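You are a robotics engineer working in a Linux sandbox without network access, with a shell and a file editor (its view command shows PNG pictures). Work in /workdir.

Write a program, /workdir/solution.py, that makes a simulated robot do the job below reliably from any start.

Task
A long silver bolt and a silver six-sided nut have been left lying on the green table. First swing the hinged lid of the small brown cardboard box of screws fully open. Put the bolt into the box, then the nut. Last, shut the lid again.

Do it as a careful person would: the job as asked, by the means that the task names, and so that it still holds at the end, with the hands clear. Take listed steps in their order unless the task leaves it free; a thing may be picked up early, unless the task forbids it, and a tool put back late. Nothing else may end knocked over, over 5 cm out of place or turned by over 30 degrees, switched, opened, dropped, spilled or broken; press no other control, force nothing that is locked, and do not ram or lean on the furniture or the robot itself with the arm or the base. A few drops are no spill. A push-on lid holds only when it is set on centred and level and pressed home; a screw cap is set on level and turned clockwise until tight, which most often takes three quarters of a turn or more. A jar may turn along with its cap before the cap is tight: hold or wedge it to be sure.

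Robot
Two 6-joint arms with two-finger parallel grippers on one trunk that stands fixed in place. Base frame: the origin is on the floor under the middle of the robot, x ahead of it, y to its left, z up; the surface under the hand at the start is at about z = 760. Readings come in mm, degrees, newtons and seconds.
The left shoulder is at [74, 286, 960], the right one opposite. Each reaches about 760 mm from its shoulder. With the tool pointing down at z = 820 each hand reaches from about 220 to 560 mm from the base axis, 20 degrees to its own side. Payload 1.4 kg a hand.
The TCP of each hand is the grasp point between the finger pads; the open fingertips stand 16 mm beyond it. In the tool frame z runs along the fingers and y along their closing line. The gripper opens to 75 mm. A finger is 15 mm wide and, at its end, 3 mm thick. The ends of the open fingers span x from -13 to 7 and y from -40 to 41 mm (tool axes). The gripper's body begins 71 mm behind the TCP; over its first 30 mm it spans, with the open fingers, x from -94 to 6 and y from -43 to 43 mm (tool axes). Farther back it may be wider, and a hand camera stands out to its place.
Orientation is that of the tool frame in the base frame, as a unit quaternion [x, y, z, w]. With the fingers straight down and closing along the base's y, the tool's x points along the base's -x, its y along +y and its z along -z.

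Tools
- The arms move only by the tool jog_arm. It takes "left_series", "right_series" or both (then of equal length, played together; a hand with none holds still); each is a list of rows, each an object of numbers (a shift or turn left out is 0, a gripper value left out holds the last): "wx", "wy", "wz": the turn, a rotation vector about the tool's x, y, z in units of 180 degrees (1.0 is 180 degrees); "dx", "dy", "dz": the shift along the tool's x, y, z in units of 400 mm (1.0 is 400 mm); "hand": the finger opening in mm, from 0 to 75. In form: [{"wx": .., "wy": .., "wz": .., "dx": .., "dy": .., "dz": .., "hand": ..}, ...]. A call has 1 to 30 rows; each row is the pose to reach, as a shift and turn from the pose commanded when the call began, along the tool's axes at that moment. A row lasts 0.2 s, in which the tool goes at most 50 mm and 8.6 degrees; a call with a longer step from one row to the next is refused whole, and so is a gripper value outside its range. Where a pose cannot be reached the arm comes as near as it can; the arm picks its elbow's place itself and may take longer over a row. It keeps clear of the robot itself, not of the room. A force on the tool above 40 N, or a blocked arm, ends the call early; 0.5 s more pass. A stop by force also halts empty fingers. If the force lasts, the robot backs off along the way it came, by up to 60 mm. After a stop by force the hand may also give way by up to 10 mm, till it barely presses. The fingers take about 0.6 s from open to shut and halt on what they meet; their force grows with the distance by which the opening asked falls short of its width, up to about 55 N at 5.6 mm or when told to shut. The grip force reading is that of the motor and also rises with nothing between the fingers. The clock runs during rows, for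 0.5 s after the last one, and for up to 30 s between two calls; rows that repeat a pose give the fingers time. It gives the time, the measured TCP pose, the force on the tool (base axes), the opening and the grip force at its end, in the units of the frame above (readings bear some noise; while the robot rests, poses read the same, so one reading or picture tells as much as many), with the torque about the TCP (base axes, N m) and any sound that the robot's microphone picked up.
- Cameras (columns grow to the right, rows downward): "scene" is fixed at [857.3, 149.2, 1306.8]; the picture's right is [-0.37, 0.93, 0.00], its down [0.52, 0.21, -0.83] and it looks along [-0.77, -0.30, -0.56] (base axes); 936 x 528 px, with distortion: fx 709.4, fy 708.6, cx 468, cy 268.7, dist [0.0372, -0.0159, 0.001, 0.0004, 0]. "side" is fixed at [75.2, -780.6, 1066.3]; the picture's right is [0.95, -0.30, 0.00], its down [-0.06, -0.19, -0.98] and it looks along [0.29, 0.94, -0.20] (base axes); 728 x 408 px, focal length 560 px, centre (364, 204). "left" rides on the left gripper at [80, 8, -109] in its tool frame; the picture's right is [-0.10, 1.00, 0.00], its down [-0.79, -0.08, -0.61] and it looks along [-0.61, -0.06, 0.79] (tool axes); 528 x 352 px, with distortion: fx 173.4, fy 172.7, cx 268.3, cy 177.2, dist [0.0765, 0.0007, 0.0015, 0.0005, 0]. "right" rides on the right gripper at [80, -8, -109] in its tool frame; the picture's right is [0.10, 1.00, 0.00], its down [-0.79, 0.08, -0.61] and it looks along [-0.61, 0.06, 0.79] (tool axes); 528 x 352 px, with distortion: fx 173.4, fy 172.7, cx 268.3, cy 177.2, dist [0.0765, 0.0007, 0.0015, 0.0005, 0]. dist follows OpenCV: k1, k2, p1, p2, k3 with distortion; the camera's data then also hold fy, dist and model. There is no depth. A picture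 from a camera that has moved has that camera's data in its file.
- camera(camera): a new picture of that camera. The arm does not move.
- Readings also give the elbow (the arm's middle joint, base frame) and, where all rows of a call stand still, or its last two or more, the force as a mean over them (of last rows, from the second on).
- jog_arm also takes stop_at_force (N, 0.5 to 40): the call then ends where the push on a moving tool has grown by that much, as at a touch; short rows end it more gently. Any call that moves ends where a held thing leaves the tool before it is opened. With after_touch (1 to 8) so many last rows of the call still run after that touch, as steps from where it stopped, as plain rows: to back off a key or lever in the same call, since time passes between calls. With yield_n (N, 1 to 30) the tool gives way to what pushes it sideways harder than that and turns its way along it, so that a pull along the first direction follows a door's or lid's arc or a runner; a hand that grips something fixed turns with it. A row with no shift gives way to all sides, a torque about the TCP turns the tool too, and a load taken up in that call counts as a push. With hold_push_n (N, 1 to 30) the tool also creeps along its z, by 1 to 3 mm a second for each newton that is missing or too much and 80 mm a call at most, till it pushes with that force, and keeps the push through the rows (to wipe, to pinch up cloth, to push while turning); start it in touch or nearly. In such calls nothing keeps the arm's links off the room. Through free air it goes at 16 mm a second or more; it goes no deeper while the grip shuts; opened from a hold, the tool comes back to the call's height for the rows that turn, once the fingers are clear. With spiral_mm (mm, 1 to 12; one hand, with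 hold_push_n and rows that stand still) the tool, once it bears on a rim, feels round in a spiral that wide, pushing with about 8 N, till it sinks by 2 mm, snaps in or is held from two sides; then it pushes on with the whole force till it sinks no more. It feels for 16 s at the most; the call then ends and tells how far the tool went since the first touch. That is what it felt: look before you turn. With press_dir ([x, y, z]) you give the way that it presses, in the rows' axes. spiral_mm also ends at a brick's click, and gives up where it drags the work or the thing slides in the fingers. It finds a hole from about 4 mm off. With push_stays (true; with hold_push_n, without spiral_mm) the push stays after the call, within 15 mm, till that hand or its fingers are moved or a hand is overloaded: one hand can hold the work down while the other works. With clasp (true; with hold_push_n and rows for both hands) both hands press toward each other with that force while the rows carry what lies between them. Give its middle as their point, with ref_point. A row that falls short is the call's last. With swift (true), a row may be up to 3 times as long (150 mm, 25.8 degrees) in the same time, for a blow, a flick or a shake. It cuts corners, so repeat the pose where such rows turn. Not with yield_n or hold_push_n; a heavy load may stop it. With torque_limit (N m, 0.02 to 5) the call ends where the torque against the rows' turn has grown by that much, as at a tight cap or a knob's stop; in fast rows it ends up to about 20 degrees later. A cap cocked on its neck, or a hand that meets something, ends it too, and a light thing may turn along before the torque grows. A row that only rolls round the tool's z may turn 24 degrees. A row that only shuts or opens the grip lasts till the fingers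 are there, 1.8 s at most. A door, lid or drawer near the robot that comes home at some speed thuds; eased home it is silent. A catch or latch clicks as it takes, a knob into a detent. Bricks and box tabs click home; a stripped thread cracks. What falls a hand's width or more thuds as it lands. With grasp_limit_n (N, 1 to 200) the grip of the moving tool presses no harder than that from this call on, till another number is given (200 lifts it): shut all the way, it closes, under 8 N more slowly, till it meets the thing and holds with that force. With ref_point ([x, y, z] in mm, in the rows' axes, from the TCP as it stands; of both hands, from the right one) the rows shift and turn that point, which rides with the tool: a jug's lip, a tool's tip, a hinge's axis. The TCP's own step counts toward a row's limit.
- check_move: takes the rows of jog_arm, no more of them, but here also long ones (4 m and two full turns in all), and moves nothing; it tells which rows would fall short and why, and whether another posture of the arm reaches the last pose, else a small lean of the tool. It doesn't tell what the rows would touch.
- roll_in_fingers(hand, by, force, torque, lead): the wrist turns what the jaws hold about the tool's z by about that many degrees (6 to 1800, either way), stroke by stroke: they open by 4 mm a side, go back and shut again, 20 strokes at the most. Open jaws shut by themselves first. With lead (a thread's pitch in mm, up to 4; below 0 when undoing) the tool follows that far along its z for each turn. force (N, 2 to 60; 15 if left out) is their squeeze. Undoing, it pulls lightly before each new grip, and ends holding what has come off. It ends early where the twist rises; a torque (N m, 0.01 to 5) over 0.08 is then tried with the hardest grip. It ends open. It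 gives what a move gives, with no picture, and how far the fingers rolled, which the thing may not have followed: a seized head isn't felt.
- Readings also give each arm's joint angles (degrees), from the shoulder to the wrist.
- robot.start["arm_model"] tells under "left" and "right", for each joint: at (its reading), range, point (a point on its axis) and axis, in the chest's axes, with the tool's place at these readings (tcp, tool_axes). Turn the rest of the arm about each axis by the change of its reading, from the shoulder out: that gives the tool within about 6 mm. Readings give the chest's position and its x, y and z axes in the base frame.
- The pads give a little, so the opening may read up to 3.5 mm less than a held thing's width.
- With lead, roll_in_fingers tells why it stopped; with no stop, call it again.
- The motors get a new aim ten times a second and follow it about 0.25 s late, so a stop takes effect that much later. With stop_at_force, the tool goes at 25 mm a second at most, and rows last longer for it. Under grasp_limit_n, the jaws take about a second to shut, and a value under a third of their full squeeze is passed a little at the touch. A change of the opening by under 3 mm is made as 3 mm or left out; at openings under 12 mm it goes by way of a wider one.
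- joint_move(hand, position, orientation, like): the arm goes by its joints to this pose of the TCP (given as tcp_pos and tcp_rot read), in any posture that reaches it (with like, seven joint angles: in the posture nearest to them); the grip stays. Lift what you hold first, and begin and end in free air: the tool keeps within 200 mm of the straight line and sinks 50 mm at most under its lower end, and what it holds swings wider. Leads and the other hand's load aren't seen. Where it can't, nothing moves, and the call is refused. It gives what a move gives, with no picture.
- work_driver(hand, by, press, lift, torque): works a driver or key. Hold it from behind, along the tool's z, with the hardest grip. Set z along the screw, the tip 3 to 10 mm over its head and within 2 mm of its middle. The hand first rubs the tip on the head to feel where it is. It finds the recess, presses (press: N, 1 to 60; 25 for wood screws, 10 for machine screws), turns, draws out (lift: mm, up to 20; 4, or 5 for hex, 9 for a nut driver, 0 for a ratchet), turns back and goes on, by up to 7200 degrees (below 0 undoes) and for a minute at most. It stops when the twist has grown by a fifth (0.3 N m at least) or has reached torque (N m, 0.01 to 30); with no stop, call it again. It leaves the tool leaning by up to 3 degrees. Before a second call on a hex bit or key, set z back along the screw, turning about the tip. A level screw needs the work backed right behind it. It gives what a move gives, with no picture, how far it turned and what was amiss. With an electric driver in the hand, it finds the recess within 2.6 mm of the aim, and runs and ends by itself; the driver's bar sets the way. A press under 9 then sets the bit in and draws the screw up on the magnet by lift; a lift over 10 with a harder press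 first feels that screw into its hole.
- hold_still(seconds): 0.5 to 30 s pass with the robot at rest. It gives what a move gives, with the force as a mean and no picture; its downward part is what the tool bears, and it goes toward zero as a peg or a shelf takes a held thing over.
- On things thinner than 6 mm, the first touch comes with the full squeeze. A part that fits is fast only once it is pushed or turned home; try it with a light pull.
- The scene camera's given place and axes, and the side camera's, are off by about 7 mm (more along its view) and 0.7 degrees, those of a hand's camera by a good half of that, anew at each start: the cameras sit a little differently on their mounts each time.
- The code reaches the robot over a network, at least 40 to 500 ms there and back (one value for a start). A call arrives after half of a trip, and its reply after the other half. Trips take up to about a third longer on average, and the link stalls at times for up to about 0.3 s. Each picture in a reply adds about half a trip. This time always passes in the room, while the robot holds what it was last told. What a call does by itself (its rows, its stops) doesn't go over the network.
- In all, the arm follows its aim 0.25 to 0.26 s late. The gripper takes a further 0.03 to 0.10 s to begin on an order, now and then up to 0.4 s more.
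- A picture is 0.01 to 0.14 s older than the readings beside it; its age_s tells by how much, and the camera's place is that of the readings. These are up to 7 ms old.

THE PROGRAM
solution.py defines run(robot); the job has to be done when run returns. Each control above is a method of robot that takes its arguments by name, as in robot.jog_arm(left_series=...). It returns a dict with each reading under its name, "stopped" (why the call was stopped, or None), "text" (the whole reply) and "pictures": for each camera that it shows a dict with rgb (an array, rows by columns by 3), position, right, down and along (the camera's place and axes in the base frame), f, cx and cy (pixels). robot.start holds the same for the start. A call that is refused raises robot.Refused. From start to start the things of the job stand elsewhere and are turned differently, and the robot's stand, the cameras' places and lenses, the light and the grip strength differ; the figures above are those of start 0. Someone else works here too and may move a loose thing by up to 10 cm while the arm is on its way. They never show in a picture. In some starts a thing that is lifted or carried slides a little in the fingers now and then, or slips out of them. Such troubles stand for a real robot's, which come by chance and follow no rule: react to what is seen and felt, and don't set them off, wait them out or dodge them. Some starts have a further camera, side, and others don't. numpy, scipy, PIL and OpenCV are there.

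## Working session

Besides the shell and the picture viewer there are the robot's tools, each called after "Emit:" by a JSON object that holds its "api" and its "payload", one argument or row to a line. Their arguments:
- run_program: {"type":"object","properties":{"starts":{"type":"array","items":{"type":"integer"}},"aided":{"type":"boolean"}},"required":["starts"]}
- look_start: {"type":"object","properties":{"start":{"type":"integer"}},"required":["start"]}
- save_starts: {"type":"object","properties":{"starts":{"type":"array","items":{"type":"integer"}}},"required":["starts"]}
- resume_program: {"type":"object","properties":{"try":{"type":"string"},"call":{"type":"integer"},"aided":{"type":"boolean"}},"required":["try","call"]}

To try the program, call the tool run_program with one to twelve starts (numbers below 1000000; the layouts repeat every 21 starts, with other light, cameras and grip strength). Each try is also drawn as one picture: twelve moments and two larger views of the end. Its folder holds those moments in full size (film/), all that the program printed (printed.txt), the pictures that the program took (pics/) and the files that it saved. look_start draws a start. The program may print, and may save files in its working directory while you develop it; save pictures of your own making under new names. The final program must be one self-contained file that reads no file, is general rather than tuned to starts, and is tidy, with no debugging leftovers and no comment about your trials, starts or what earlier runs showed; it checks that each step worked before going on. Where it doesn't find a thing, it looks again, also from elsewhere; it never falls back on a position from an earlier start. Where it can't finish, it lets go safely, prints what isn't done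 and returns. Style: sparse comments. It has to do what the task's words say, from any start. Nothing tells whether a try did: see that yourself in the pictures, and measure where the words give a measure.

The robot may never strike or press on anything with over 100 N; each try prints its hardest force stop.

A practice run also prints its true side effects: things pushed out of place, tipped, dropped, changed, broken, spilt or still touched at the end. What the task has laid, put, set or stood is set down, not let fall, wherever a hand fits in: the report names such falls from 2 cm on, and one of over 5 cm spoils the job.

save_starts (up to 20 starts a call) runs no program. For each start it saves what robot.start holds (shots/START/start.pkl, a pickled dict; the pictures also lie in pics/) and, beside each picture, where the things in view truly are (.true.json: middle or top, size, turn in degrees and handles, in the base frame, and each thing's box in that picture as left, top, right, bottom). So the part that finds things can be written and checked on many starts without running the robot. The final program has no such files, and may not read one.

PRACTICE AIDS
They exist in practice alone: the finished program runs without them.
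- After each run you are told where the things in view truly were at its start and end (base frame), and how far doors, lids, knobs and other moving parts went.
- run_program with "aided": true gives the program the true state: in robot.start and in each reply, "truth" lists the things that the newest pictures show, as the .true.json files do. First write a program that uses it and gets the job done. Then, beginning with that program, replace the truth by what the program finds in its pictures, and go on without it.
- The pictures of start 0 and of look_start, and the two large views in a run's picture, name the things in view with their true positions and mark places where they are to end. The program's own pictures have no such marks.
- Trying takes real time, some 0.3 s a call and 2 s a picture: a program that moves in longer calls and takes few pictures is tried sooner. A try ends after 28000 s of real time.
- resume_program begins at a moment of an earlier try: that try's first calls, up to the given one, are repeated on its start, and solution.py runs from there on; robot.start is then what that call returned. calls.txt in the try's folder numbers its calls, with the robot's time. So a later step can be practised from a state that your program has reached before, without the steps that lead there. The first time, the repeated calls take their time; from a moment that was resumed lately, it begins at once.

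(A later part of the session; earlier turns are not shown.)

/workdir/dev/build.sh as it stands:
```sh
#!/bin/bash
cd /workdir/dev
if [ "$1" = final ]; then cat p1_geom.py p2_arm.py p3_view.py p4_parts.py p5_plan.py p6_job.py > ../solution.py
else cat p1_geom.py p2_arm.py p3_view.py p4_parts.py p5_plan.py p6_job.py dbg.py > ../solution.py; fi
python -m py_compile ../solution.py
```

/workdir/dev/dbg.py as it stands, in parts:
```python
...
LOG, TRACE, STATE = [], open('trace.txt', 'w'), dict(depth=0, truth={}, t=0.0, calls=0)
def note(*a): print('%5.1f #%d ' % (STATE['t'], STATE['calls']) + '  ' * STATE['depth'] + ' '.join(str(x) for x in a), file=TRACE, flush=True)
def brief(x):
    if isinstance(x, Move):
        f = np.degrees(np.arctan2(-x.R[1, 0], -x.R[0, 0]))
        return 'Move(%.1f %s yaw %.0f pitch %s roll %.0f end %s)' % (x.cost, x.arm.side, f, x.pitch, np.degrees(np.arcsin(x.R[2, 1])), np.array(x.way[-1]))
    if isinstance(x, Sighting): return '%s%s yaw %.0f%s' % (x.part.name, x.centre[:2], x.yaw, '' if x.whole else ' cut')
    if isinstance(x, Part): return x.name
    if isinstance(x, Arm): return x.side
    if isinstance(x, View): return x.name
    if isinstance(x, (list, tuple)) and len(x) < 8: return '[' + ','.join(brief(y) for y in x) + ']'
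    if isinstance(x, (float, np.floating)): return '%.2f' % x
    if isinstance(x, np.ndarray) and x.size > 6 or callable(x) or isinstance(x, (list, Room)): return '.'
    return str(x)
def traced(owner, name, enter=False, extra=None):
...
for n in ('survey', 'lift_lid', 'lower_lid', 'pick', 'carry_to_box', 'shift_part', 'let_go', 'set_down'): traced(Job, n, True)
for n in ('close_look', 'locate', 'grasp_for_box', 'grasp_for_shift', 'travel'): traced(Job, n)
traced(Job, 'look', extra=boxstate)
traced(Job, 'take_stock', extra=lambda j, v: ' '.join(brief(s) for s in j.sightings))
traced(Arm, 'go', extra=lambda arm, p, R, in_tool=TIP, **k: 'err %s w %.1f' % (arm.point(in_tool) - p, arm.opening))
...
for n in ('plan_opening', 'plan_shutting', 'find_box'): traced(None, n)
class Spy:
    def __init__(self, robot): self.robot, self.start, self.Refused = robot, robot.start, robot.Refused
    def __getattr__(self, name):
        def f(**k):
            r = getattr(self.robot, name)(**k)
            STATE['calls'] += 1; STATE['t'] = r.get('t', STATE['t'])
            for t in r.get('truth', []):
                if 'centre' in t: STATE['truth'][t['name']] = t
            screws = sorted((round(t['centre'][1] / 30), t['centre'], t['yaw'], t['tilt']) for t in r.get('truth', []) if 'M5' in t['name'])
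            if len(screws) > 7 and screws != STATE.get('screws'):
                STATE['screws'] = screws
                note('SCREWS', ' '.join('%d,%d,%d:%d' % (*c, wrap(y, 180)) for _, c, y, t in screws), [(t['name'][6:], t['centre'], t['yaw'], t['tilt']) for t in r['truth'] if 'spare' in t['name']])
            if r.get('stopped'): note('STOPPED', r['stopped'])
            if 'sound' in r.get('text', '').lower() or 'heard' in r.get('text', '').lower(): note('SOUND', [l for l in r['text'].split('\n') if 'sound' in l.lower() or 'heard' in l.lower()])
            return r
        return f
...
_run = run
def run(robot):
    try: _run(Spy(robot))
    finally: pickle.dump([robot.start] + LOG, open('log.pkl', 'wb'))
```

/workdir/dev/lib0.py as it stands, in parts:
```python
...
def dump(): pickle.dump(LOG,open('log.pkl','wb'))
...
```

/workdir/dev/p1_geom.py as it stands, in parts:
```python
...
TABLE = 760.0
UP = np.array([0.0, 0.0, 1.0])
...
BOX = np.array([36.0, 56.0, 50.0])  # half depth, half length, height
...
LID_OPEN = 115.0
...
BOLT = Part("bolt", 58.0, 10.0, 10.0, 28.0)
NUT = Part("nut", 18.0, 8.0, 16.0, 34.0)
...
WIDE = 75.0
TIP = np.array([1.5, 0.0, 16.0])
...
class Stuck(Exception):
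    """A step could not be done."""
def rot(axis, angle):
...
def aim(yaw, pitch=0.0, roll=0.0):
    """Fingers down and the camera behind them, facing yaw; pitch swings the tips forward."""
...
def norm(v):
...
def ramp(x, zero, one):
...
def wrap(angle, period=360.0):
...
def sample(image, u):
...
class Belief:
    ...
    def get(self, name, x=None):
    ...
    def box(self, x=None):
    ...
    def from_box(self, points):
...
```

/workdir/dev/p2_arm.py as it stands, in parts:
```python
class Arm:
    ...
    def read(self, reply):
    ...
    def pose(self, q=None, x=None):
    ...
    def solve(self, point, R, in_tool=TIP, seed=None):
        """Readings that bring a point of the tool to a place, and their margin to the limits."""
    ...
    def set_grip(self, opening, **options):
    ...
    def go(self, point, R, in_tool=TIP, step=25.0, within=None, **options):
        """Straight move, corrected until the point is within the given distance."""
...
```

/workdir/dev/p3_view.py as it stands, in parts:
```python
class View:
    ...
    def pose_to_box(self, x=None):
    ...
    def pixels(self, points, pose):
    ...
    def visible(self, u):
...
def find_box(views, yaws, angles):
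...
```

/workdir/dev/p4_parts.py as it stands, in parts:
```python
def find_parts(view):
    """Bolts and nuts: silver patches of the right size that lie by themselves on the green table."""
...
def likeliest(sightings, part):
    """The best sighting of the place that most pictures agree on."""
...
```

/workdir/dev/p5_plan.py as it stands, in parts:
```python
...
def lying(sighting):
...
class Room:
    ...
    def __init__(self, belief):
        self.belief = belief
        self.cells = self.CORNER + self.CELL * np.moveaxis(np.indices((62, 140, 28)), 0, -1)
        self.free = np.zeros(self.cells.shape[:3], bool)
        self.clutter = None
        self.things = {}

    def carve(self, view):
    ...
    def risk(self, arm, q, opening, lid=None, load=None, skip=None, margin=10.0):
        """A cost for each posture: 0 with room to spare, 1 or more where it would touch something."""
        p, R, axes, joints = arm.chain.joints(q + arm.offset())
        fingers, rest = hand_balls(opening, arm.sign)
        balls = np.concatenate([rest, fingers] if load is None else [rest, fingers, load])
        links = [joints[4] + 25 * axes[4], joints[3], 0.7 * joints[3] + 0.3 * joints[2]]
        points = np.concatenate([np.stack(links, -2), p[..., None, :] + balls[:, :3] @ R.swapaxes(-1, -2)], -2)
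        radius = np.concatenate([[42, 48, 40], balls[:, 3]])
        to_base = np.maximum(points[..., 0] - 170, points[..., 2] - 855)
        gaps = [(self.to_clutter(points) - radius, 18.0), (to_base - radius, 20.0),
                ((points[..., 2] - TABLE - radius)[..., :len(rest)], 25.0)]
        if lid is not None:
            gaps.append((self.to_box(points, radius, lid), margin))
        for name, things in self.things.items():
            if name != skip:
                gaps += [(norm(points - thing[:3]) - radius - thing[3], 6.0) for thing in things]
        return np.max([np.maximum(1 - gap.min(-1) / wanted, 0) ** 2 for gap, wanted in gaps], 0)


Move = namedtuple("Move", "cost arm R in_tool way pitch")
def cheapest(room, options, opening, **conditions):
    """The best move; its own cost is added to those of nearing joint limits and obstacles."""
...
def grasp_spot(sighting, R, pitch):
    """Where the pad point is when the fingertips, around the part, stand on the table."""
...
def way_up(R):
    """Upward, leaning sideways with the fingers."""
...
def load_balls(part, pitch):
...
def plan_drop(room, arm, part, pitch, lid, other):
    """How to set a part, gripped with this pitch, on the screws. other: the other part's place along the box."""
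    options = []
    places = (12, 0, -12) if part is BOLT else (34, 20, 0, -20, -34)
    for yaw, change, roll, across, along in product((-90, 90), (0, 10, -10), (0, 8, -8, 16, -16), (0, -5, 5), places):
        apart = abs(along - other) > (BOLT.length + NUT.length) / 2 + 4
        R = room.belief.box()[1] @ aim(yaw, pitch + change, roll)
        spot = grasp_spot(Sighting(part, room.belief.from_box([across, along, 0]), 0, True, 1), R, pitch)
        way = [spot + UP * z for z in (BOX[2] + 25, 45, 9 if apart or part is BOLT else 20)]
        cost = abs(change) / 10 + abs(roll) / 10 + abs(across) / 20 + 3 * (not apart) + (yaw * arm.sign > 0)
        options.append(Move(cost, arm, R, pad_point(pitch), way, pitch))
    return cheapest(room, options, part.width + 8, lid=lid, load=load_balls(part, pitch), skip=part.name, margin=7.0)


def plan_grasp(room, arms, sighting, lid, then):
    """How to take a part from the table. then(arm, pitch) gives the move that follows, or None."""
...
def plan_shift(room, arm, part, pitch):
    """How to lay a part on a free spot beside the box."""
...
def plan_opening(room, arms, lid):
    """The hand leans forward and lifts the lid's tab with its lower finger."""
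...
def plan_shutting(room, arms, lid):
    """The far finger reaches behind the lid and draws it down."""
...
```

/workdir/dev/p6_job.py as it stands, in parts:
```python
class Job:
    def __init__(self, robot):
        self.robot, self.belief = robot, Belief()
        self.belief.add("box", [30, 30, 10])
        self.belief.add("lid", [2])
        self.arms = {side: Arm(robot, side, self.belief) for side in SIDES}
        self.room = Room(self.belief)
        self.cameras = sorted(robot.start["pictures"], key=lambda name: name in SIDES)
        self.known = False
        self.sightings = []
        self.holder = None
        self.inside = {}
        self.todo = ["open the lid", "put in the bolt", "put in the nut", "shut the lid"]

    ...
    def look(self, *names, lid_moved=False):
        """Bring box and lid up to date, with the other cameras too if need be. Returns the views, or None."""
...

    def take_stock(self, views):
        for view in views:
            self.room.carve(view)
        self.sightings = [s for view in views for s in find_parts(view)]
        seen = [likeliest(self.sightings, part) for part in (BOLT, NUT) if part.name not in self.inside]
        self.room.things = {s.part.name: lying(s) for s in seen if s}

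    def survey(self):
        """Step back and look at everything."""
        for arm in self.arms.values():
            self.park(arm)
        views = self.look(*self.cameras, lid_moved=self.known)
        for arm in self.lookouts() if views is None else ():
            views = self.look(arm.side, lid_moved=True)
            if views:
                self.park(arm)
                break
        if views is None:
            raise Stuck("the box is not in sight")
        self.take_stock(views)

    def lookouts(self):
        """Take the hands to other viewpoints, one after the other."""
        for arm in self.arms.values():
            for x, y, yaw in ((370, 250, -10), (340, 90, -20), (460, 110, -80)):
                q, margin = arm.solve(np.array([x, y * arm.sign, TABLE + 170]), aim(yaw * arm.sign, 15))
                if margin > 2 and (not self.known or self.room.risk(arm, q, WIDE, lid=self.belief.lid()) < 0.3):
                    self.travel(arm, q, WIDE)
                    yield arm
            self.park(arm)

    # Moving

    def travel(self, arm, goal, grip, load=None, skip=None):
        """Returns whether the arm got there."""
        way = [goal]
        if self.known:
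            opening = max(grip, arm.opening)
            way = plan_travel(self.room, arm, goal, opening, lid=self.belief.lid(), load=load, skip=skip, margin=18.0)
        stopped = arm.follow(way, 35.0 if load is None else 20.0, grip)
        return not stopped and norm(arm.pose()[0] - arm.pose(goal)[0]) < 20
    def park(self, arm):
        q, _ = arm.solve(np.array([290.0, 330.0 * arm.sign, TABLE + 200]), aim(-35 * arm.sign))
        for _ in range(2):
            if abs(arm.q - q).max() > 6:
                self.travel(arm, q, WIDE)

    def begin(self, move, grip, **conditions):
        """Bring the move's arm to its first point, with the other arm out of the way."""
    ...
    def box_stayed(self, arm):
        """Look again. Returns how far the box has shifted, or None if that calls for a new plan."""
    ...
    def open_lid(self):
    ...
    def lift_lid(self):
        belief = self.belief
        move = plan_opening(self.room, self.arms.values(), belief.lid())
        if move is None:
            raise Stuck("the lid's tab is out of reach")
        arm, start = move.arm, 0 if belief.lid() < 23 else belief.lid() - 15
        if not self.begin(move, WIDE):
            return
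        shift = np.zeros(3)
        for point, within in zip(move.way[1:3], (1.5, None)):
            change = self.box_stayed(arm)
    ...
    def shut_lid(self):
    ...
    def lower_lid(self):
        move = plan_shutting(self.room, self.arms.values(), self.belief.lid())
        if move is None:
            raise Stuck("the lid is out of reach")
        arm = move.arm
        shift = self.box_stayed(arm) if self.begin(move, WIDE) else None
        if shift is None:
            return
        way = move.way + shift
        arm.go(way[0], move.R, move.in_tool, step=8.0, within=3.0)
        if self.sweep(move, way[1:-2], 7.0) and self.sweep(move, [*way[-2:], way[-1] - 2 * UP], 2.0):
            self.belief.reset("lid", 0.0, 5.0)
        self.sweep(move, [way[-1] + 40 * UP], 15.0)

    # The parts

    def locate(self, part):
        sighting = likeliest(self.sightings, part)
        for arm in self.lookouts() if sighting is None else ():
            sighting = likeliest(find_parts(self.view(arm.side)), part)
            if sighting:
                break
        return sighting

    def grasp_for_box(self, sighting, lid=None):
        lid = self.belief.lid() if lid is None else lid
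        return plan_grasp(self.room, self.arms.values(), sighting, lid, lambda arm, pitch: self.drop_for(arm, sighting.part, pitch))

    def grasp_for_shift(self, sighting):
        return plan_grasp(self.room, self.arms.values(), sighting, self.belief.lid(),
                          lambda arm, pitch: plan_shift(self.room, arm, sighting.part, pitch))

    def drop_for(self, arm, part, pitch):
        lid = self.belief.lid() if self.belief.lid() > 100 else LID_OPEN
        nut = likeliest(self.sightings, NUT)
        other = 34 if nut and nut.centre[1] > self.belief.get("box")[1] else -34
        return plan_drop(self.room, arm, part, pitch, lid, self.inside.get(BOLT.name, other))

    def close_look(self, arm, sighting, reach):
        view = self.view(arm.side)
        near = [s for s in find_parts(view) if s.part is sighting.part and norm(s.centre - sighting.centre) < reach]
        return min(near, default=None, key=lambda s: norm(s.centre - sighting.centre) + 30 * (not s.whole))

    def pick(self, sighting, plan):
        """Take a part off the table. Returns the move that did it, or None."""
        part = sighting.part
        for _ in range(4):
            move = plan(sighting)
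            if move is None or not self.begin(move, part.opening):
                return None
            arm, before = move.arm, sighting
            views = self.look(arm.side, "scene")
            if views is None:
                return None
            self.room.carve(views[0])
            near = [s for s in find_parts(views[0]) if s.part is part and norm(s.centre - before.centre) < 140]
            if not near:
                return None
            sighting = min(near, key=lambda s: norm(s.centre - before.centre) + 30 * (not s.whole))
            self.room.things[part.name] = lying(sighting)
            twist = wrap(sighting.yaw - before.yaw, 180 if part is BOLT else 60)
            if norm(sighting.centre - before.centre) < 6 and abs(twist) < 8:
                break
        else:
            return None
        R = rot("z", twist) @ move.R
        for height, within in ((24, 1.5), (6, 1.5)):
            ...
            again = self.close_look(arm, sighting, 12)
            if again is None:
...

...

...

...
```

View /tmp/a.png

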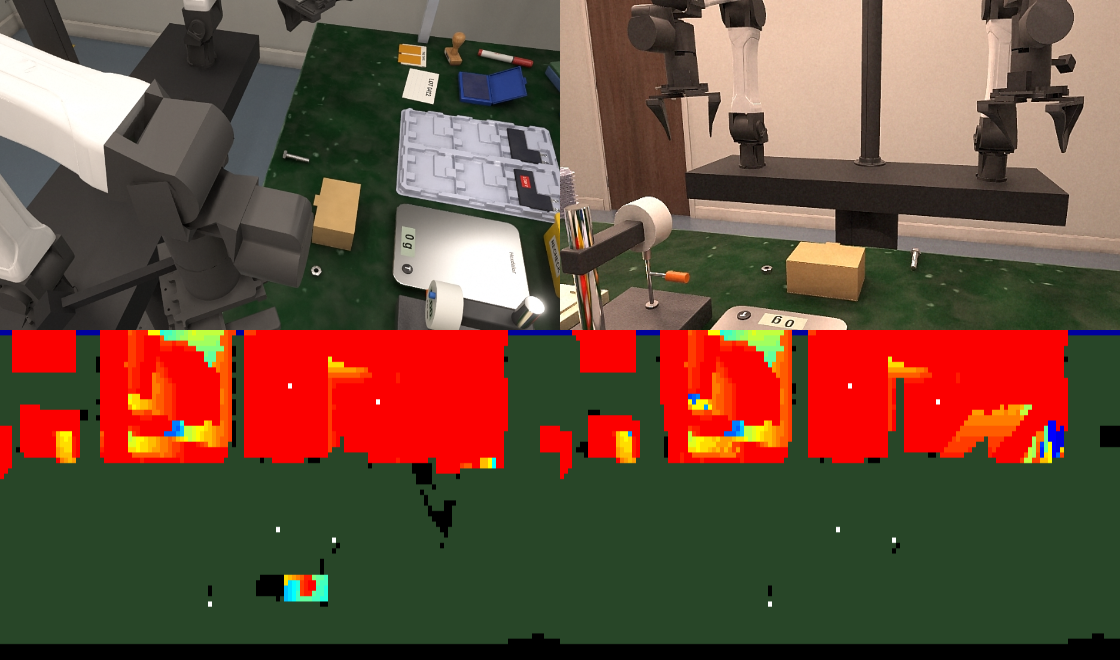

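```bash
cd /workdir/dev; cat >> p4_parts.py <<'E'


def find_in_box(view, part):
    """Where along the box a part lies, or None. The screws are too thin to fill its shape."""
    x, y = np.mgrid[-46:47, -66:67].astype(np.float32)
    u = view.pixels(np.stack([x, y, np.full_like(x, 13)], -1), view.pose_to_box())
    floor = (abs(x) < BOX[0] - 1) & (abs(y) < BOX[1] - 1) & view.visible(u)
    if floor.sum() < 4000:
        return None
    blue = sample(view.rgb[..., 2], u)
    dim, bright = np.percentile(blue[floor], [30, 96])
    silver = (ramp((blue - dim) / (bright - dim + 1), 0.2, 0.6) * floor).astype(np.float32)
    x, y = np.mgrid[-30:31, -30:31]
    if part is BOLT:
        frames = [(x * np.cos(a) + y * np.sin(a), y * np.cos(a) - x * np.sin(a)) for a in np.radians(np.arange(0, 180, 5))]
        shapes = [((abs(s) < 24) & (abs(t) < 3.5), (abs(s) < 20) & (abs(abs(t) - 8) < 1.5)) for s, t in frames]
    else:
        r = np.hypot(x, y)
        shapes = [(abs(r - 6) < 1.3, r < 2.5)]
    score = np.max([cv2.filter2D(silver, -1, solid / solid.sum() - 0.3 * empty / empty.sum()) for solid, empty in shapes], 0)
    view.score = score.max()
    return score.max(0).argmax() - 66.0 if score.max() > 0.7 else None
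E
cat >> p5_plan.py <<'E'


def plan_peering(room, arms, lid):
    """A place over the box from which the hand camera sees its whole floor."""
    options = []
    for arm, yaw, pitch, lean in product(arms, (-90, 90), (0, 15, 30), (0, 10)):
        R = room.belief.box()[1] @ rot("y", -lean) @ aim(yaw, pitch)
        spot = room.belief.from_box([1.5 * lean, np.sign(yaw) * (10 + 1.5 * pitch), 85 + pitch])
        options.append(Move(pitch / 10 + lean / 10 + norm(arm.point() - spot) / 100, arm, R, TIP, [spot], pitch))
    return cheapest(room, options, NUT.opening, lid=lid)
E
python - <<'E'
s=open('p6_job.py').read()
a=s.index('    def take_stock'); b=s.index('    # Moving')
s=s[:a]+'''    def take_stock(self, views):
        """Note where there is room, and where the parts that are still out lie."""
        for view in views:
            self.room.carve(view)
        sightings = [s for view in views for s in find_parts(view)]
        for part in (BOLT, NUT):
            sighting = likeliest(sightings, part)
            if sighting and part not in self.inside:
                self.room.parts[part] = sighting

    def survey(self):
        """Step back and look at everything."""
        for arm in self.arms.values():
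            self.park(arm)
        views = self.look(*self.cameras, lid_moved=self.known)
        for arm in self.lookouts() if views is None else ():
            views = self.look(arm.side, lid_moved=True)
            if views:
                self.park(arm)
                break
        if views is None:
            raise Stuck("the box is not in sight")
        self.take_stock(views)

    def lookouts(self):
        """Take the hands to other viewpoints, one after the other."""
        for arm in self.arms.values():
            for x, y, yaw in ((400, 270, 10), (360, 60, -10), (470, 130, -80)):
                q, margin = arm.solve(np.array([x, y * arm.sign, TABLE + 170]), aim(yaw * arm.sign, 15))
                if margin > 2 and (not self.known or self.room.risk(arm, q, WIDE, lid=self.belief.lid()) < 0.3):
                    self.travel(arm, q, WIDE)
                    yield arm
            self.park(arm)

    def persist(self, find):
        """Look from other places too, until find() gives something."""
        result = find()
        for arm in self.lookouts() if result is None else ():
            self.take_stock([self.view(arm.side)])
            result = find()
            if result is not None:
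                break
        return result

    def seen_in_box(self, part):
        move = plan_peering(self.room, self.arms.values(), self.belief.lid())
        views = move and self.begin(move, NUT.opening) and self.look(move.arm.side)
        place = find_in_box(views[0], part) if views else None
        if place is not None:
            self.inside[part] = place
        return place is not None

'''+s[b:]
s=s.replace('''arm.solve(np.array([290.0, 330.0 * arm.sign, TABLE + 200]), aim(-35 * arm.sign))''','''arm.solve(np.array([320.0, 315.0 * arm.sign, TABLE + 190]), aim(-10 * arm.sign, 30))''')
s=s.replace("        self.sightings = []\n","")
s=s.replace("move = plan_opening(self.room, self.arms.values(), belief.lid())","move = self.persist(lambda: plan_opening(self.room, self.arms.values(), belief.lid()))")
s=s.replace("move = plan_shutting(self.room, self.arms.values(), self.belief.lid())","move = self.persist(lambda: plan_shutting(self.room, self.arms.values(), self.belief.lid()))")
a=s.index('    # The parts'); b=s.index('def run(robot)')
s=s[:a]+'''    # The parts

    def drop_for(self, arm, part, pitch):
        lid = self.belief.lid() if self.belief.lid() > 100 else LID_OPEN
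        nut = self.room.parts.get(NUT)
        other = 34 if nut and nut.centre[1] > self.belief.get("box")[1] else -34
        return plan_drop(self.room, arm, part, pitch, lid, self.inside.get(BOLT, other))

    def grasp_for_box(self, part):
        return plan_grasp(self.room, self.arms.values(), self.room.parts[part], max(self.belief.lid(), LID_OPEN),
                          lambda arm, pitch: self.drop_for(arm, part, pitch))

    def grasp_for_shift(self, part):
        return plan_grasp(self.room, self.arms.values(), self.room.parts[part], self.belief.lid(),
                          lambda arm, pitch: plan_shift(self.room, arm, part, pitch))

    def spot(self, view, part, reach):
        """See a part again near where it was; it is forgotten if it isn't there."""
        before = self.room.parts.pop(part)
        near = [s for s in find_parts(view) if s.part is part and norm(s.centre - before.centre) < reach]
        if near:
            self.room.parts[part] = min(near, key=lambda s: norm(s.centre - before.centre) + 30 * (not s.whole))
        return self.room.parts.get(part)

    def hover(self, part, plan):
        """Bring a hand over a part. Returns the move that will take it, or None."""
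        for _ in range(4):
            move, before = plan(part), self.room.parts[part]
            views = move and self.begin(move, part.opening) and self.look(move.arm.side, "scene")
            sighting = views and self.spot(views[0], part, 140)
            if not sighting:
                return None
            self.room.carve(views[0])
            twist = wrap(sighting.yaw - before.yaw, 180 if part is BOLT else 60)
            if norm(sighting.centre - before.centre) < 6 and abs(twist) < 8:
                return move._replace(R=rot("z", twist) @ move.R)
        return None

    def pick(self, part, plan):
        """Take a part off the table. Returns the move that did it, or None."""
        move = self.hover(part, plan)
        if move is None:
            return None
        arm, R, pad = move.arm, move.R, move.in_tool
        spot = grasp_spot(self.room.parts[part], R, move.pitch)
        for height in (24, 6):
            arm.go(spot + way_up(R) * height, R, pad, step=10.0, within=1.8)
            sighting = self.spot(self.view(arm.side), part, 12)
            if sighting is None:
                arm.go(move.way[0], R, pad)
                return None
            if sighting.whole:
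                spot = grasp_spot(sighting, R, move.pitch)
        arm.go(spot - 5 * UP, R, pad, step=5.0)
        arm.set_grip(0)
        self.holder = arm
        del self.room.parts[part]
        arm.go(spot + way_up(R) * 30, R, pad, step=8.0)
        if self.holds(part):
            return move
        self.let_go()
        return None

    def holds(self, part):
        return 5 < self.holder.opening < part.width + 5

    def let_go(self):
        """Open the hand that is shut, with what it may hold lowered first."""
        arm, self.holder = self.holder, None
        if arm is None:
            return
        tip, R = arm.point(), arm.pose()[1]
        if arm.opening > 3:
            lowest = np.array([*tip[:2], TABLE + 1])
            arm.go(lowest, R, step=6.0, stop_at_force=15)
        arm.set_grip(arm.opening + 10)
        arm.go(tip + UP * max(TABLE + 60 - tip[2], 0), R)

    def set_down(self, part, move, shift=0.0):
        """Lower the part along the move's way, open a little and rise. Returns whether it was held to the end."""
        arm, way = move.arm, np.array(move.way) + shift
        arm.go(way[0], move.R, move.in_tool, step=10.0, within=2.5)
        for point in way[1:]:
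            if not self.holds(part):
                break
            arm.go(point, move.R, move.in_tool, step=8.0)
        held = self.holds(part)
        arm.set_grip(arm.opening + 8)
        self.holder = None
        arm.go(way[0], move.R, move.in_tool, step=10.0)
        return held

    def carry_to_box(self, part, grasp):
        """Returns whether the part was set down in the box."""
        arm = grasp.arm
        for _ in range(4):
            move = self.drop_for(arm, part, grasp.pitch)
            if move is None:
                break
            arrived = self.begin(move, 0, load=load_balls(part, grasp.pitch))
            if not self.holds(part):
                break
            shift = self.box_stayed(arm)
            if arrived and shift is not None:
                return self.set_down(part, move, shift)
        self.let_go()
        return False

    def shift_part(self, part):
        """Lay a part where it can be taken with the lid open."""
        grasp = self.pick(part, self.grasp_for_shift)
        if grasp:
            move = plan_shift(self.room, grasp.arm, part, grasp.pitch)
            if move and self.begin(move, 0, load=load_balls(part, grasp.pitch)):
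                self.set_down(part, move)
            self.let_go()
        self.survey()

    def clear_the_way(self):
        for part in (BOLT, NUT):
            for _ in range(3):
                if part in self.inside or not self.persist(lambda: self.room.parts.get(part)) or self.grasp_for_box(part):
                    break
                self.persist(lambda: self.grasp_for_shift(part))
                self.shift_part(part)

    def put_in(self, part):
        handled = False
        for _ in range(8):
            self.open_lid()
            if part not in self.room.parts and handled and self.seen_in_box(part):
                return
            if self.persist(lambda: self.room.parts.get(part)) is None:
                if handled:
                    return
                raise Stuck(f"the {part.name} is not in sight")
            if self.grasp_for_box(part) is None:
                if self.grasp_for_shift(part) is None:
                    self.shut_lid()
                self.clear_the_way()
                continue
            grasp = self.pick(part, self.grasp_for_box)
            handled = handled or grasp is not None
            if grasp and self.carry_to_box(part, grasp):
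                self.seen_in_box(part)
            self.survey()
            if part in self.inside:
                return
        raise Stuck(f"the {part.name} could not be brought into the box")

    def work(self):
        views = [self.view(name, picture) for name, picture in self.robot.start["pictures"].items()]
        self.known = find_box(sorted(views, key=lambda view: view.name != "scene"), range(-180, 180, 15), [0])
        if self.known:
            self.take_stock(views)
        self.survey()
        self.clear_the_way()
        for step in (self.open_lid, lambda: self.put_in(BOLT), lambda: self.put_in(NUT), self.shut_lid):
            step()
            self.todo.pop(0)


'''+s[b:]
open('p6_job.py','w').write(s)
s=open('p5_plan.py').read()
s=s.replace("self.things = {}","self.parts = {}")
s=s.replace('''        for name, things in self.things.items():
            if name != skip:
                gaps += [(norm(points - thing[:3]) - radius - thing[3], 6.0) for thing in things]
''','''        for part, sighting in self.parts.items():
            if part is not skip:
                gaps += [(norm(points - ball[:3]) - radius - ball[3], 6.0) for ball in lying(sighting)]
''')
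s=s.replace("skip=part.name","skip=part")
open('p5_plan.py','w').write(s)
s=open('dbg.py').read()
s=s.replace("('close_look', 'locate', 'grasp_for_box', 'grasp_for_shift', 'travel')","('spot', 'grasp_for_box', 'grasp_for_shift', 'travel', 'seen_in_box')")
s=s.replace("' '.join(brief(s) for s in j.sightings))","' '.join(brief(s) for s in j.room.parts.values()))")
s=s.replace("class Spy:","traced(None, 'find_in_box', extra=lambda v, p: 'score %.2f' % getattr(v, 'score', -1))\nclass Spy:")
s=s.replace("or callable(x)","or callable(x) or 'dict_values' in str(type(x))")
a=s.index("            screws = sorted"); b=s.index("            if r.get('stopped')")
s=s[:a]+'''            for t in r.get('truth', []):
                if 'M5' in t['name']:
                    S = STATE.setdefault('screws', {}); b = np.array(STATE['truth']['box of screws']['centre'])
                    c = np.array(t['centre']) - b; key = (round((c[0] + 24) / 16), round(c[1] / 34))
                    STATE['worst'] = max(STATE.get('worst', 0), abs(wrap(t['yaw'] + 11, 180)))
'''+s[b:]
s=s.replace("finally: pickle.dump(","finally: note('END worst screw', STATE.get('worst'), [(n[6:], t['centre'], t['yaw'], t['tilt']) for n, t in STATE['truth'].items() if 'spare' in n]); pickle.dump(")
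open('dbg.py','w').write(s)
E
./build.sh
cat > tr.sh <<'E'
#!/bin/bash
# short digest of runs: tr.sh 009
for d in /workdir/runs/$1_start*; do echo "== $d: $(tail -1 $d/printed.txt | cut -c1-150)"; grep 'SOUND\|STOP\|< pick\|find_in_box\|END\|find_box\|> let_go\|> shift\|travel.*False\|spot.*= None\|look.*= None\|> lift\|> lower\|< carry.*False' $d/trace.txt | sed 's/  */ /g; s/ end \[[^]]*\]//; s/range(-180, 180, 15)//' | cut -c1-130; done
E
chmod +x tr.sh
```

```text
(no output)
```

Emit:
{"api": "run_program", "payload": {
  "starts": [19,6,11,12,16,8],
  "aided": true
}}

```text
start 19: the program ran to its end; ended at 176 s after 107 calls; force stops 0; side effects: none; picture: runs/009_start19/film.png
truly, at the start (base frame, mm): screw box lid middle [429.0, 0.0, 811.0], turned to -0.0 degrees (shut 0.0, open 115.0); spare bolt middle [324.0, 136.0, 769.0], turned -3.0 degrees; box of screws top [430.0, 0.0, 761.0], turned -90.0 degrees; spare nut middle [412.0, -113.0, 764.0], turned 121.0 degrees; box of screws middle [430.0, 0.0, 785.0], turned -90.0 degrees; gauge zero key middle [569.0, -200.0, 921.0], slid to -0.0 (shut 0.0, open 2.0); small steel-top scale tare button middle [564.0, -80.0, 779.0], slid to -0.0 (shut 0.0, open 2.0); orange gauge lifter middle [588.0, -175.0, 828.0], slid to -0.0 (shut 0.0, open 20.0); small steel-top scale middle [650.0, -25.0, 769.0], turned -90.0 degrees; thickness gauge middle [625.0, -200.0, 855.0], turned -90.0 degrees
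truly, at the end (base frame, mm): screw box lid middle [429.0, 0.0, 811.0], turned to -0.0 degrees (shut 0.0, open 115.0); box of screws top [430.0, 0.0, 761.0], turned -90.0 degrees; gauge zero key middle [569.0, -200.0, 921.0], slid to -0.0 (shut 0.0, open 2.0); orange gauge lifter middle [588.0, -175.0, 828.0], slid to -0.0 (shut 0.0, open 20.0); lot card middle [585.0, 460.0, 760.0], turned -97.0 degrees; thickness gauge middle [625.0, -200.0, 855.0], turned -90.0 degrees; box of screws middle [430.0, 0.0, 785.0], turned -90.0 degrees; blue tester clamp middle [664.0, -411.0, 816.0], turned to 61.9 degrees (shut 0.0, open 62.0); small steel-top scale tare button middle [564.0, -80.0, 779.0], slid to -0.0 (shut 0.0, open 2.0); insulating tape strip middle [552.0, 565.0, 763.0], turned -90.0 degrees; tape liner plate middle [563.0, 588.0, 761.0], turned -90.0 degrees; insulating tape strip middle [552.0, 611.0, 763.0], turned -90.0 degrees
truly, parts that move: screw box lid turns from 0 (shut) to 115 (open) degrees: -0 at the start, -0 to 117.8 on the way, -0 at the end; gauge zero key slides from 0 (shut) to 2 (open) mm: -0 at the start, -0 to -0 on the way, -0 at the end; small steel-top scale tare button slides from 0 (shut) to 2 (open) mm: -0 at the start, -0 to -0 on the way, -0 at the end; orange gauge lifter slides from 0 (shut) to 20 (open) mm: -0 at the start, -0 to -0 on the way, -0 at the end; blue tester clamp turns from 0 (shut) to 62 (open) degrees: 61.9 at the start, 61.9 to 61.9 on the way, 61.9 at the end
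Done: the bolt and the nut are in the box, and its lid is shut.

start 6: the program ran to its end; ended at 472 s after 364 calls; force stops 0; side effects: none; picture: runs/009_start6/film.png
truly, at the start (base frame, mm): screw box lid middle [429.0, 0.0, 811.0], turned to -0.0 degrees (shut 0.0, open 115.0); spare bolt middle [511.0, 43.0, 769.0], turned -77.0 degrees; spare nut middle [467.0, -284.0, 764.0], turned -41.0 degrees; gauge zero key middle [569.0, -200.0, 921.0], slid to -0.0 (shut 0.0, open 2.0); box of screws middle [430.0, 0.0, 785.0], turned -90.0 degrees; orange gauge lifter middle [588.0, -175.0, 828.0], slid to -0.0 (shut 0.0, open 20.0); small steel-top scale tare button middle [564.0, -80.0, 779.0], slid to -0.0 (shut 0.0, open 2.0); thickness gauge middle [625.0, -200.0, 855.0], turned -90.0 degrees; small steel-top scale middle [650.0, -25.0, 769.0], turned -90.0 degrees
truly, at the end (base frame, mm): screw box lid middle [431.0, -1.0, 811.0], turned to -0.0 degrees (shut 0.0, open 115.0); gauge zero key middle [569.0, -200.0, 921.0], slid to -0.0 (shut 0.0, open 2.0); orange gauge lifter middle [588.0, -175.0, 828.0], slid to -0.0 (shut 0.0, open 20.0); thickness gauge middle [625.0, -200.0, 855.0], turned -90.0 degrees; lot card middle [585.0, 460.0, 760.0], turned -97.0 degrees; box of screws middle [432.0, -1.0, 785.0], turned -90.0 degrees; blue tester clamp middle [664.0, -411.0, 816.0], turned to 61.9 degrees (shut 0.0, open 62.0); small steel-top scale tare button middle [564.0, -80.0, 779.0], slid to -0.0 (shut 0.0, open 2.0); insulating tape strip middle [552.0, 565.0, 763.0], turned -90.0 degrees; tester power switch middle [687.0, -328.0, 801.0], turned to 22.0 degrees (shut -22.0, open 22.0); tape liner plate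 middle [563.0, 588.0, 761.0], turned -90.0 degrees; insulating tape strip middle [552.0, 611.0, 763.0], turned -90.0 degrees; cell tray middle [705.0, 225.0, 766.0], turned -90.0 degrees
truly, parts that move: screw box lid turns from 0 (shut) to 115 (open) degrees: -0 at the start, -0 to 116.1 on the way, -0 at the end; gauge zero key slides from 0 (shut) to 2 (open) mm: -0 at the start, -0 to -0 on the way, -0 at the end; orange gauge lifter slides from 0 (shut) to 20 (open) mm: -0 at the start, -0 to -0 on the way, -0 at the end; small steel-top scale tare button slides from 0 (shut) to 2 (open) mm: -0 at the start, -0 to -0 on the way, -0 at the end; blue tester clamp turns from 0 (shut) to 62 (open) degrees: 61.9 at the start, 61.9 to 61.9 on the way, 61.9 at the end; tester power switch turns from -22 (shut) to 22 (open) degrees: 22 at the start, 22 to 22 on the way, 22 at the end; cell tabs turns from 0 (shut) to 20 (open) degrees: -0 at the start, -0 to -0 on the way, -0 at the end; cell tabs turns from 0 (shut) to 20 (open) degrees: -0 at the start, -0 to -0 on the way, -0 at the end
Done: the bolt and the nut are in the box, and its lid is shut.

start 11: the program ran to its end; ended at 174 s after 120 calls; force stops 0; side effects: none; picture: runs/009_start11/film.png
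truly, at the start (base frame, mm): screw box lid middle [479.0, 0.0, 811.0], turned to -0.0 degrees (shut 0.0, open 115.0); spare bolt middle [492.0, 219.0, 769.0], turned 41.0 degrees; box of screws top [480.0, 0.0, 761.0], turned -90.0 degrees; spare nut middle [553.0, -113.0, 764.0], turned -91.0 degrees; box of screws middle [480.0, 0.0, 785.0], turned -90.0 degrees; gauge zero key middle [619.0, -200.0, 921.0], slid to -0.0 (shut 0.0, open 2.0); orange gauge lifter middle [638.0, -175.0, 828.0], slid to -0.0 (shut 0.0, open 20.0); small steel-top scale tare button middle [614.0, -80.0, 779.0], slid to -0.0 (shut 0.0, open 2.0); thickness gauge middle [675.0, -200.0, 855.0], turned -90.0 degrees
truly, at the end (base frame, mm): screw box lid middle [479.0, 0.0, 811.0], turned to -0.0 degrees (shut 0.0, open 115.0); box of screws top [480.0, 0.0, 761.0], turned -90.0 degrees; gauge zero key middle [619.0, -200.0, 921.0], slid to -0.0 (shut 0.0, open 2.0); orange gauge lifter middle [638.0, -175.0, 828.0], slid to -0.0 (shut 0.0, open 20.0); box of screws middle [480.0, 0.0, 785.0], turned -90.0 degrees; lot card middle [635.0, 460.0, 760.0], turned -97.0 degrees; thickness gauge middle [675.0, -200.0, 855.0], turned -90.0 degrees; insulating tape strip middle [602.0, 565.0, 763.0], turned -90.0 degrees; small steel-top scale tare button middle [614.0, -80.0, 779.0], slid to -0.0 (shut 0.0, open 2.0); blue tester clamp middle [714.0, -411.0, 816.0], turned to 61.9 degrees (shut 0.0, open 62.0)
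truly, parts that move: screw box lid turns from 0 (shut) to 115 (open) degrees: -0 at the start, -0 to 114 on the way, -0 at the end; gauge zero key slides from 0 (shut) to 2 (open) mm: -0 at the start, -0 to -0 on the way, -0 at the end; orange gauge lifter slides from 0 (shut) to 20 (open) mm: -0 at the start, -0 to -0 on the way, -0 at the end; small steel-top scale tare button slides from 0 (shut) to 2 (open) mm: -0 at the start, -0 to -0 on the way, -0 at the end; blue tester clamp turns from 0 (shut) to 62 (open) degrees: 61.9 at the start, 61.9 to 61.9 on the way, 61.9 at the end; top pedestal drawer slides from 0 (shut) to 455 (open) mm: 0 at the start, 0 to 0 on the way, 0 at the end
Done: the bolt and the nut are in the box, and its lid is shut.

start 12: the program ran to its end; ended at 50 s after 36 calls; force stops 0; side effects: none; picture: runs/009_start12/film.png
truly, at the start (base frame, mm): screw box lid middle [379.0, -50.0, 811.0], turned to -0.0 degrees (shut 0.0, open 115.0); spare bolt middle [443.0, 107.0, 769.0], turned -153.0 degrees; spare nut middle [452.0, -131.0, 764.0], turned 129.0 degrees; gauge zero key middle [519.0, -250.0, 921.0], slid to -0.0 (shut 0.0, open 2.0); box of screws middle [380.0, -50.0, 785.0], turned -90.0 degrees; orange gauge lifter middle [538.0, -225.0, 828.0], slid to -0.0 (shut 0.0, open 20.0); small steel-top scale tare button middle [514.0, -130.0, 779.0], slid to -0.0 (shut 0.0, open 2.0); thickness gauge middle [575.0, -250.0, 855.0], turned -90.0 degrees; small steel-top scale middle [600.0, -75.0, 769.0], turned -90.0 degrees; blue tester clamp middle [614.0, -461.0, 816.0], turned to 61.9 degrees (shut 0.0, open 62.0)
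truly, at the end (base frame, mm): screw box lid middle [433.0, -50.0, 843.0], turned to 116.0 degrees (shut 0.0, open 115.0); spare bolt middle [443.0, 107.0, 769.0], turned -153.0 degrees; spare nut middle [452.0, -131.0, 764.0], turned 129.0 degrees; M5 socket screw middle [404.0, -15.0, 765.0], turned 172.0 degrees; M5 socket screw middle [388.0, -16.0, 765.0], turned -12.0 degrees; M5 socket screw middle [356.0, -15.0, 765.0], turned -17.0 degrees; box of screws middle [380.0, -50.0, 785.0], turned -90.0 degrees; M5 socket screw middle [388.0, -52.0, 765.0], turned 172.0 degrees; M5 socket screw middle [372.0, -84.0, 765.0], turned 167.0 degrees; M5 socket screw middle [388.0, -85.0, 765.0], turned -14.0 degrees; M5 socket screw middle [356.0, -84.0, 765.0], turned -17.0 degrees; cell tray middle [655.0, 175.0, 766.0], turned -90.0 degrees; gauge zero key middle [519.0, -250.0, 921.0], slid to -0.0 (shut 0.0, open 2.0); small steel-top scale middle [600.0, -75.0, 769.0], turned -90.0 degrees; small steel-top scale tare button middle [514.0, -130.0, 779.0], slid to -0.0 (shut 0.0, open 2.0); orange gauge lifter middle [538.0, -225.0, 828.0], slid to -0.0 (shut 0.0, open 20.0)
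truly, parts that move: screw box lid turns from 0 (shut) to 115 (open) degrees: -0 at the start, -0 to 116 on the way, 116 at the end; gauge zero key slides from 0 (shut) to 2 (open) mm: -0 at the start, -0 to -0 on the way, -0 at the end; orange gauge lifter slides from 0 (shut) to 20 (open) mm: -0 at the start, -0 to -0 on the way, -0 at the end; small steel-top scale tare button slides from 0 (shut) to 2 (open) mm: -0 at the start, -0 to -0 on the way, -0 at the end; blue tester clamp turns from 0 (shut) to 62 (open) degrees: 61.9 at the start, 61.9 to 61.9 on the way, 61.9 at the end
Not done: put in the bolt, put in the nut, shut the lid (a pose is out of reach).

start 16: the program ran to its end; ended at 149 s after 107 calls; force stops 0; side effects: none; picture: runs/009_start16/film.png
truly, at the start (base frame, mm): screw box lid middle [479.0, -50.0, 811.0], turned to -0.0 degrees (shut 0.0, open 115.0); spare bolt middle [448.0, 67.0, 769.0], turned -66.0 degrees; spare nut middle [399.0, -212.0, 764.0], turned -152.0 degrees; gauge zero key middle [619.0, -250.0, 921.0], slid to -0.0 (shut 0.0, open 2.0); box of screws middle [480.0, -50.0, 785.0], turned -90.0 degrees; orange gauge lifter middle [638.0, -225.0, 828.0], slid to -0.0 (shut 0.0, open 20.0); small steel-top scale tare button middle [614.0, -130.0, 779.0], slid to -0.0 (shut 0.0, open 2.0); thickness gauge middle [675.0, -250.0, 855.0], turned -90.0 degrees
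truly, at the end (base frame, mm): screw box lid middle [479.0, -50.0, 811.0], turned to -0.0 degrees (shut 0.0, open 115.0); gauge zero key middle [619.0, -250.0, 921.0], slid to -0.0 (shut 0.0, open 2.0); orange gauge lifter middle [638.0, -225.0, 828.0], slid to -0.0 (shut 0.0, open 20.0); box of screws middle [480.0, -50.0, 785.0], turned -90.0 degrees; lot card middle [635.0, 410.0, 760.0], turned -97.0 degrees; small steel-top scale tare button middle [614.0, -130.0, 779.0], slid to -0.0 (shut 0.0, open 2.0); thickness gauge middle [675.0, -250.0, 855.0], turned -90.0 degrees; insulating tape strip middle [602.0, 515.0, 763.0], turned -90.0 degrees; tape liner plate middle [613.0, 538.0, 761.0], turned -90.0 degrees; insulating tape strip middle [602.0, 561.0, 763.0], turned -90.0 degrees; blue tester clamp middle [714.0, -461.0, 816.0], turned to 61.9 degrees (shut 0.0, open 62.0)
truly, parts that move: screw box lid turns from 0 (shut) to 115 (open) degrees: -0 at the start, -0 to 114.5 on the way, -0 at the end; gauge zero key slides from 0 (shut) to 2 (open) mm: -0 at the start, -0 to -0 on the way, -0 at the end; orange gauge lifter slides from 0 (shut) to 20 (open) mm: -0 at the start, -0 to -0 on the way, -0 at the end; small steel-top scale tare button slides from 0 (shut) to 2 (open) mm: -0 at the start, -0 to -0 on the way, -0 at the end; blue tester clamp turns from 0 (shut) to 62 (open) degrees: 61.9 at the start, 61.9 to 61.9 on the way, 61.9 at the end
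Done: the bolt and the nut are in the box, and its lid is shut.

start 8: the program ran to its end; ended at 160 s after 115 calls; force stops 0; side effects: none; picture: runs/009_start8/film.png
truly, at the start (base frame, mm): screw box lid middle [429.0, 50.0, 811.0], turned to -0.0 degrees (shut 0.0, open 115.0); spare bolt middle [495.0, 170.0, 769.0], turned 61.0 degrees; box of screws top [430.0, 50.0, 761.0], turned -90.0 degrees; spare nut middle [318.0, 3.0, 764.0], turned 146.0 degrees; box of screws middle [430.0, 50.0, 785.0], turned -90.0 degrees; gauge zero key middle [569.0, -150.0, 921.0], slid to -0.0 (shut 0.0, open 2.0); orange gauge lifter middle [588.0, -125.0, 828.0], slid to -0.0 (shut 0.0, open 20.0); small steel-top scale tare button middle [564.0, -30.0, 779.0], slid to -0.0 (shut 0.0, open 2.0); thickness gauge middle [625.0, -150.0, 855.0], turned -90.0 degrees
truly, at the end (base frame, mm): screw box lid middle [429.0, 50.0, 811.0], turned to -0.0 degrees (shut 0.0, open 115.0); box of screws top [430.0, 50.0, 761.0], turned -90.0 degrees; gauge zero key middle [569.0, -150.0, 921.0], slid to -0.0 (shut 0.0, open 2.0); box of screws middle [430.0, 50.0, 785.0], turned -90.0 degrees; orange gauge lifter middle [588.0, -125.0, 828.0], slid to -0.0 (shut 0.0, open 20.0); blue tester clamp middle [664.0, -361.0, 816.0], turned to 61.9 degrees (shut 0.0, open 62.0); thickness gauge middle [625.0, -150.0, 855.0], turned -90.0 degrees; lot card middle [585.0, 510.0, 760.0], turned -97.0 degrees; small steel-top scale tare button middle [564.0, -30.0, 779.0], slid to -0.0 (shut 0.0, open 2.0); insulating tape strip middle [552.0, 615.0, 763.0], turned -90.0 degrees; cell tray middle [705.0, 275.0, 766.0], turned -90.0 degrees
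truly, parts that move: screw box lid turns from 0 (shut) to 115 (open) degrees: -0 at the start, -0 to 113.9 on the way, -0 at the end; gauge zero key slides from 0 (shut) to 2 (open) mm: -0 at the start, -0 to -0 on the way, -0 at the end; orange gauge lifter slides from 0 (shut) to 20 (open) mm: -0 at the start, -0 to -0 on the way, -0 at the end; small steel-top scale tare button slides from 0 (shut) to 2 (open) mm: -0 at the start, -0 to -0 on the way, -0 at the end; blue tester clamp turns from 0 (shut) to 62 (open) degrees: 61.9 at the start, 61.9 to 61.9 on the way, 61.9 at the end
Done: the bolt and the nut are in the box, and its lid is shut.
```

```bash
/workdir/dev/tr.sh 009
```

```text
== /workdir/runs/009_start11: Done: the bolt and the nut are in the box, and its lid is shut.
 0.0 #0 - find_box [scene,right,left,side]  [0] = True 
 5.3 #6 > lift_lid 
 45.9 #38 < pick = Move(2.4 left yaw 44 pitch 0 roll 0) 
 65.9 #52 - find_in_box left bolt = None score 0.67 
 76.8 #59 - find_in_box left bolt = None score 0.69 
124.9 #89 < pick = Move(7.9 right yaw -89 pitch 0 roll 16) 
144.1 #103 - find_in_box right nut = -41.00 score 0.98 
150.6 #108 > lower_lid 
167.6 #114 SOUND ['heard: thud']
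173.2 #120 END worst screw 9.0 [('bolt', [477.0, 9.0, 769.0], -92.0, 60), ('nut', [481.0, -31.0, 772.0], 90.0, 7)]
== /workdir/runs/009_start12: Not done: put in the bolt, put in the nut, shut the lid (a pose is out of reach).
 0.0 #0 - find_box [scene,right,left,side]  [0] = True 
 5.5 #6 > lift_lid 
 49.5 #36 > let_go 
 49.5 #36 END worst screw 7.0 [('bolt', [443.0, 107.0, 769.0], -153.0, 0), ('nut', [452.0, -131.0, 764.0], 129.0, 0)]
== /workdir/runs/009_start16: Done: the bolt and the nut are in the box, and its lid is shut.
 0.0 #0 - find_box [scene,right,left,side]  [0] = True 
 5.5 #6 > lift_lid 
 54.2 #49 < pick = Move(3.0 left yaw -65 pitch 15 roll 0) 
 75.8 #63 - find_in_box right bolt = 18.00 score 0.89 
 97.5 #78 < pick = Move(1.0 right yaw 89 pitch 0 roll 0) 
118.9 #89 - find_in_box right nut = -32.00 score 0.94 
124.7 #94 > lower_lid 
142.8 #101 SOUND ['heard: thud']
148.1 #107 END worst screw 53.0 [('bolt', [484.0, -33.0, 770.0], -91.0, 0), ('nut', [480.0, -83.0, 768.0], -148.0, 21)]
== /workdir/runs/009_start19: Done: the bolt and the nut are in the box, and its lid is shut.
 0.0 #0 - find_box [scene,right,left,side]  [0] = True 
 6.0 #6 > lift_lid 
 68.2 #48 < pick = Move(1.8 left yaw -2 pitch 0 roll 0) 
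 86.2 #58 - find_in_box left bolt = 15.00 score 0.74 
118.1 #78 < pick = Move(2.2 right yaw -59 pitch 0 roll 0) 
139.7 #89 - find_in_box right nut = -34.00 score 0.90 
145.9 #94 > lower_lid 
167.9 #101 SOUND ['heard: thud']
174.0 #107 END worst screw 40.0 [('bolt', [429.0, 12.0, 770.0], -92.0, 0), ('nut', [429.0, -34.0, 771.0], -83.0, 5)]
== /workdir/runs/009_start6: Done: the bolt and the nut are in the box, and its lid is shut.
 0.0 #0 - find_box [scene,right,left,side]  [0] = True 
 5.8 #6 > shift_part bolt
 22.5 #19 - spot right bolt 12 = None 
 24.0 #20 < pick = None 
 29.4 #25 > shift_part bolt
 44.8 #38 - spot right bolt 12 = None 
 46.3 #39 < pick = None 
 51.6 #44 > shift_part bolt
 65.6 #55 - spot right bolt 12 = None 
 67.1 #56 < pick = None 
 72.4 #61 > lift_lid 
 93.1 #79 > lift_lid 
113.6 #99 > lower_lid 
131.8 #105 SOUND ['heard: thud']
137.2 #111 > shift_part bolt
150.4 #121 - spot right bolt 12 = None 
152.0 #122 < pick = None 
157.8 #127 > shift_part bolt
170.6 #136 - spot right bolt 12 = None 
172.1 #137 < pick = None 
177.5 #142 > shift_part bolt
193.6 #155 - spot right bolt 12 = None 
195.0 #156 < pick = None 
200.4 #161 > lift_lid 
227.7 #186 > lower_lid 
251.1 #198 > shift_part bolt
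265.2 #209 - spot right bolt 12 = None 
266.9 #210 < pick = None 
272.3 #215 > shift_part bolt
286.8 #226 - spot right bolt 12 = None 
288.2 #227 < pick = None 
294.0 #232 > shift_part bolt
313.0 #246 < pick = Move(7.6 right yaw 103 pitch 15 roll -8) 
325.6 #252 > let_go 
328.6 #257 > lift_lid 
380.1 #302 < pick = Move(2.7 left yaw -121 pitch 0 roll 8) 
381.3 #303 - travel left [ 41.5 52.1 57.5 65.8 87.8 -42.9] 0 = False 
395.0 #316 - travel left [ 43.9 59. 42.4 74. 87.7 -40.7] 34.00 = False 
407.0 #323 - find_in_box left bolt = 17.00 score 0.74 
427.9 #336 < pick = Move(1.1 right yaw 80 pitch 0 roll 0) 
442.2 #346 - find_in_box right nut = -33.00 score 0.96 
447.6 #351 > lower_lid 
466.1 #358 SOUND ['heard: thud']
471.5 #364 END worst screw 29.0 [('bolt', [426.0, 14.0, 769.0], -91.0, 60), ('nut', [432.0, -34.0, 768.0], -25.0, 21)]
== /workdir/runs/009_start8: Done: the bolt and the nut are in the box, and its lid is shut.
 0.0 #0 - find_box [scene,right,left,side]  [0] = True 
 5.6 #6 > lift_lid 
 51.6 #44 < pick = Move(7.1 left yaw -117 pitch 0 roll 24) 
 64.8 #54 - find_in_box left bolt = 5.00 score 0.71 
 83.8 #69 < pick = Move(3.0 left yaw -96 pitch 0 roll 0) 
 98.2 #82 - find_in_box left nut = None score 0.64 
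108.7 #89 - find_in_box left nut = None score 0.62 
137.7 #103 > lower_lid 
154.4 #109 SOUND ['heard: thud']
160.0 #115 END worst screw 23.0 [('bolt', [432.0, 62.0, 771.0], 90.0, 37), ('nut', [445.0, 88.0, 769.0], 156.0, 27)]
```

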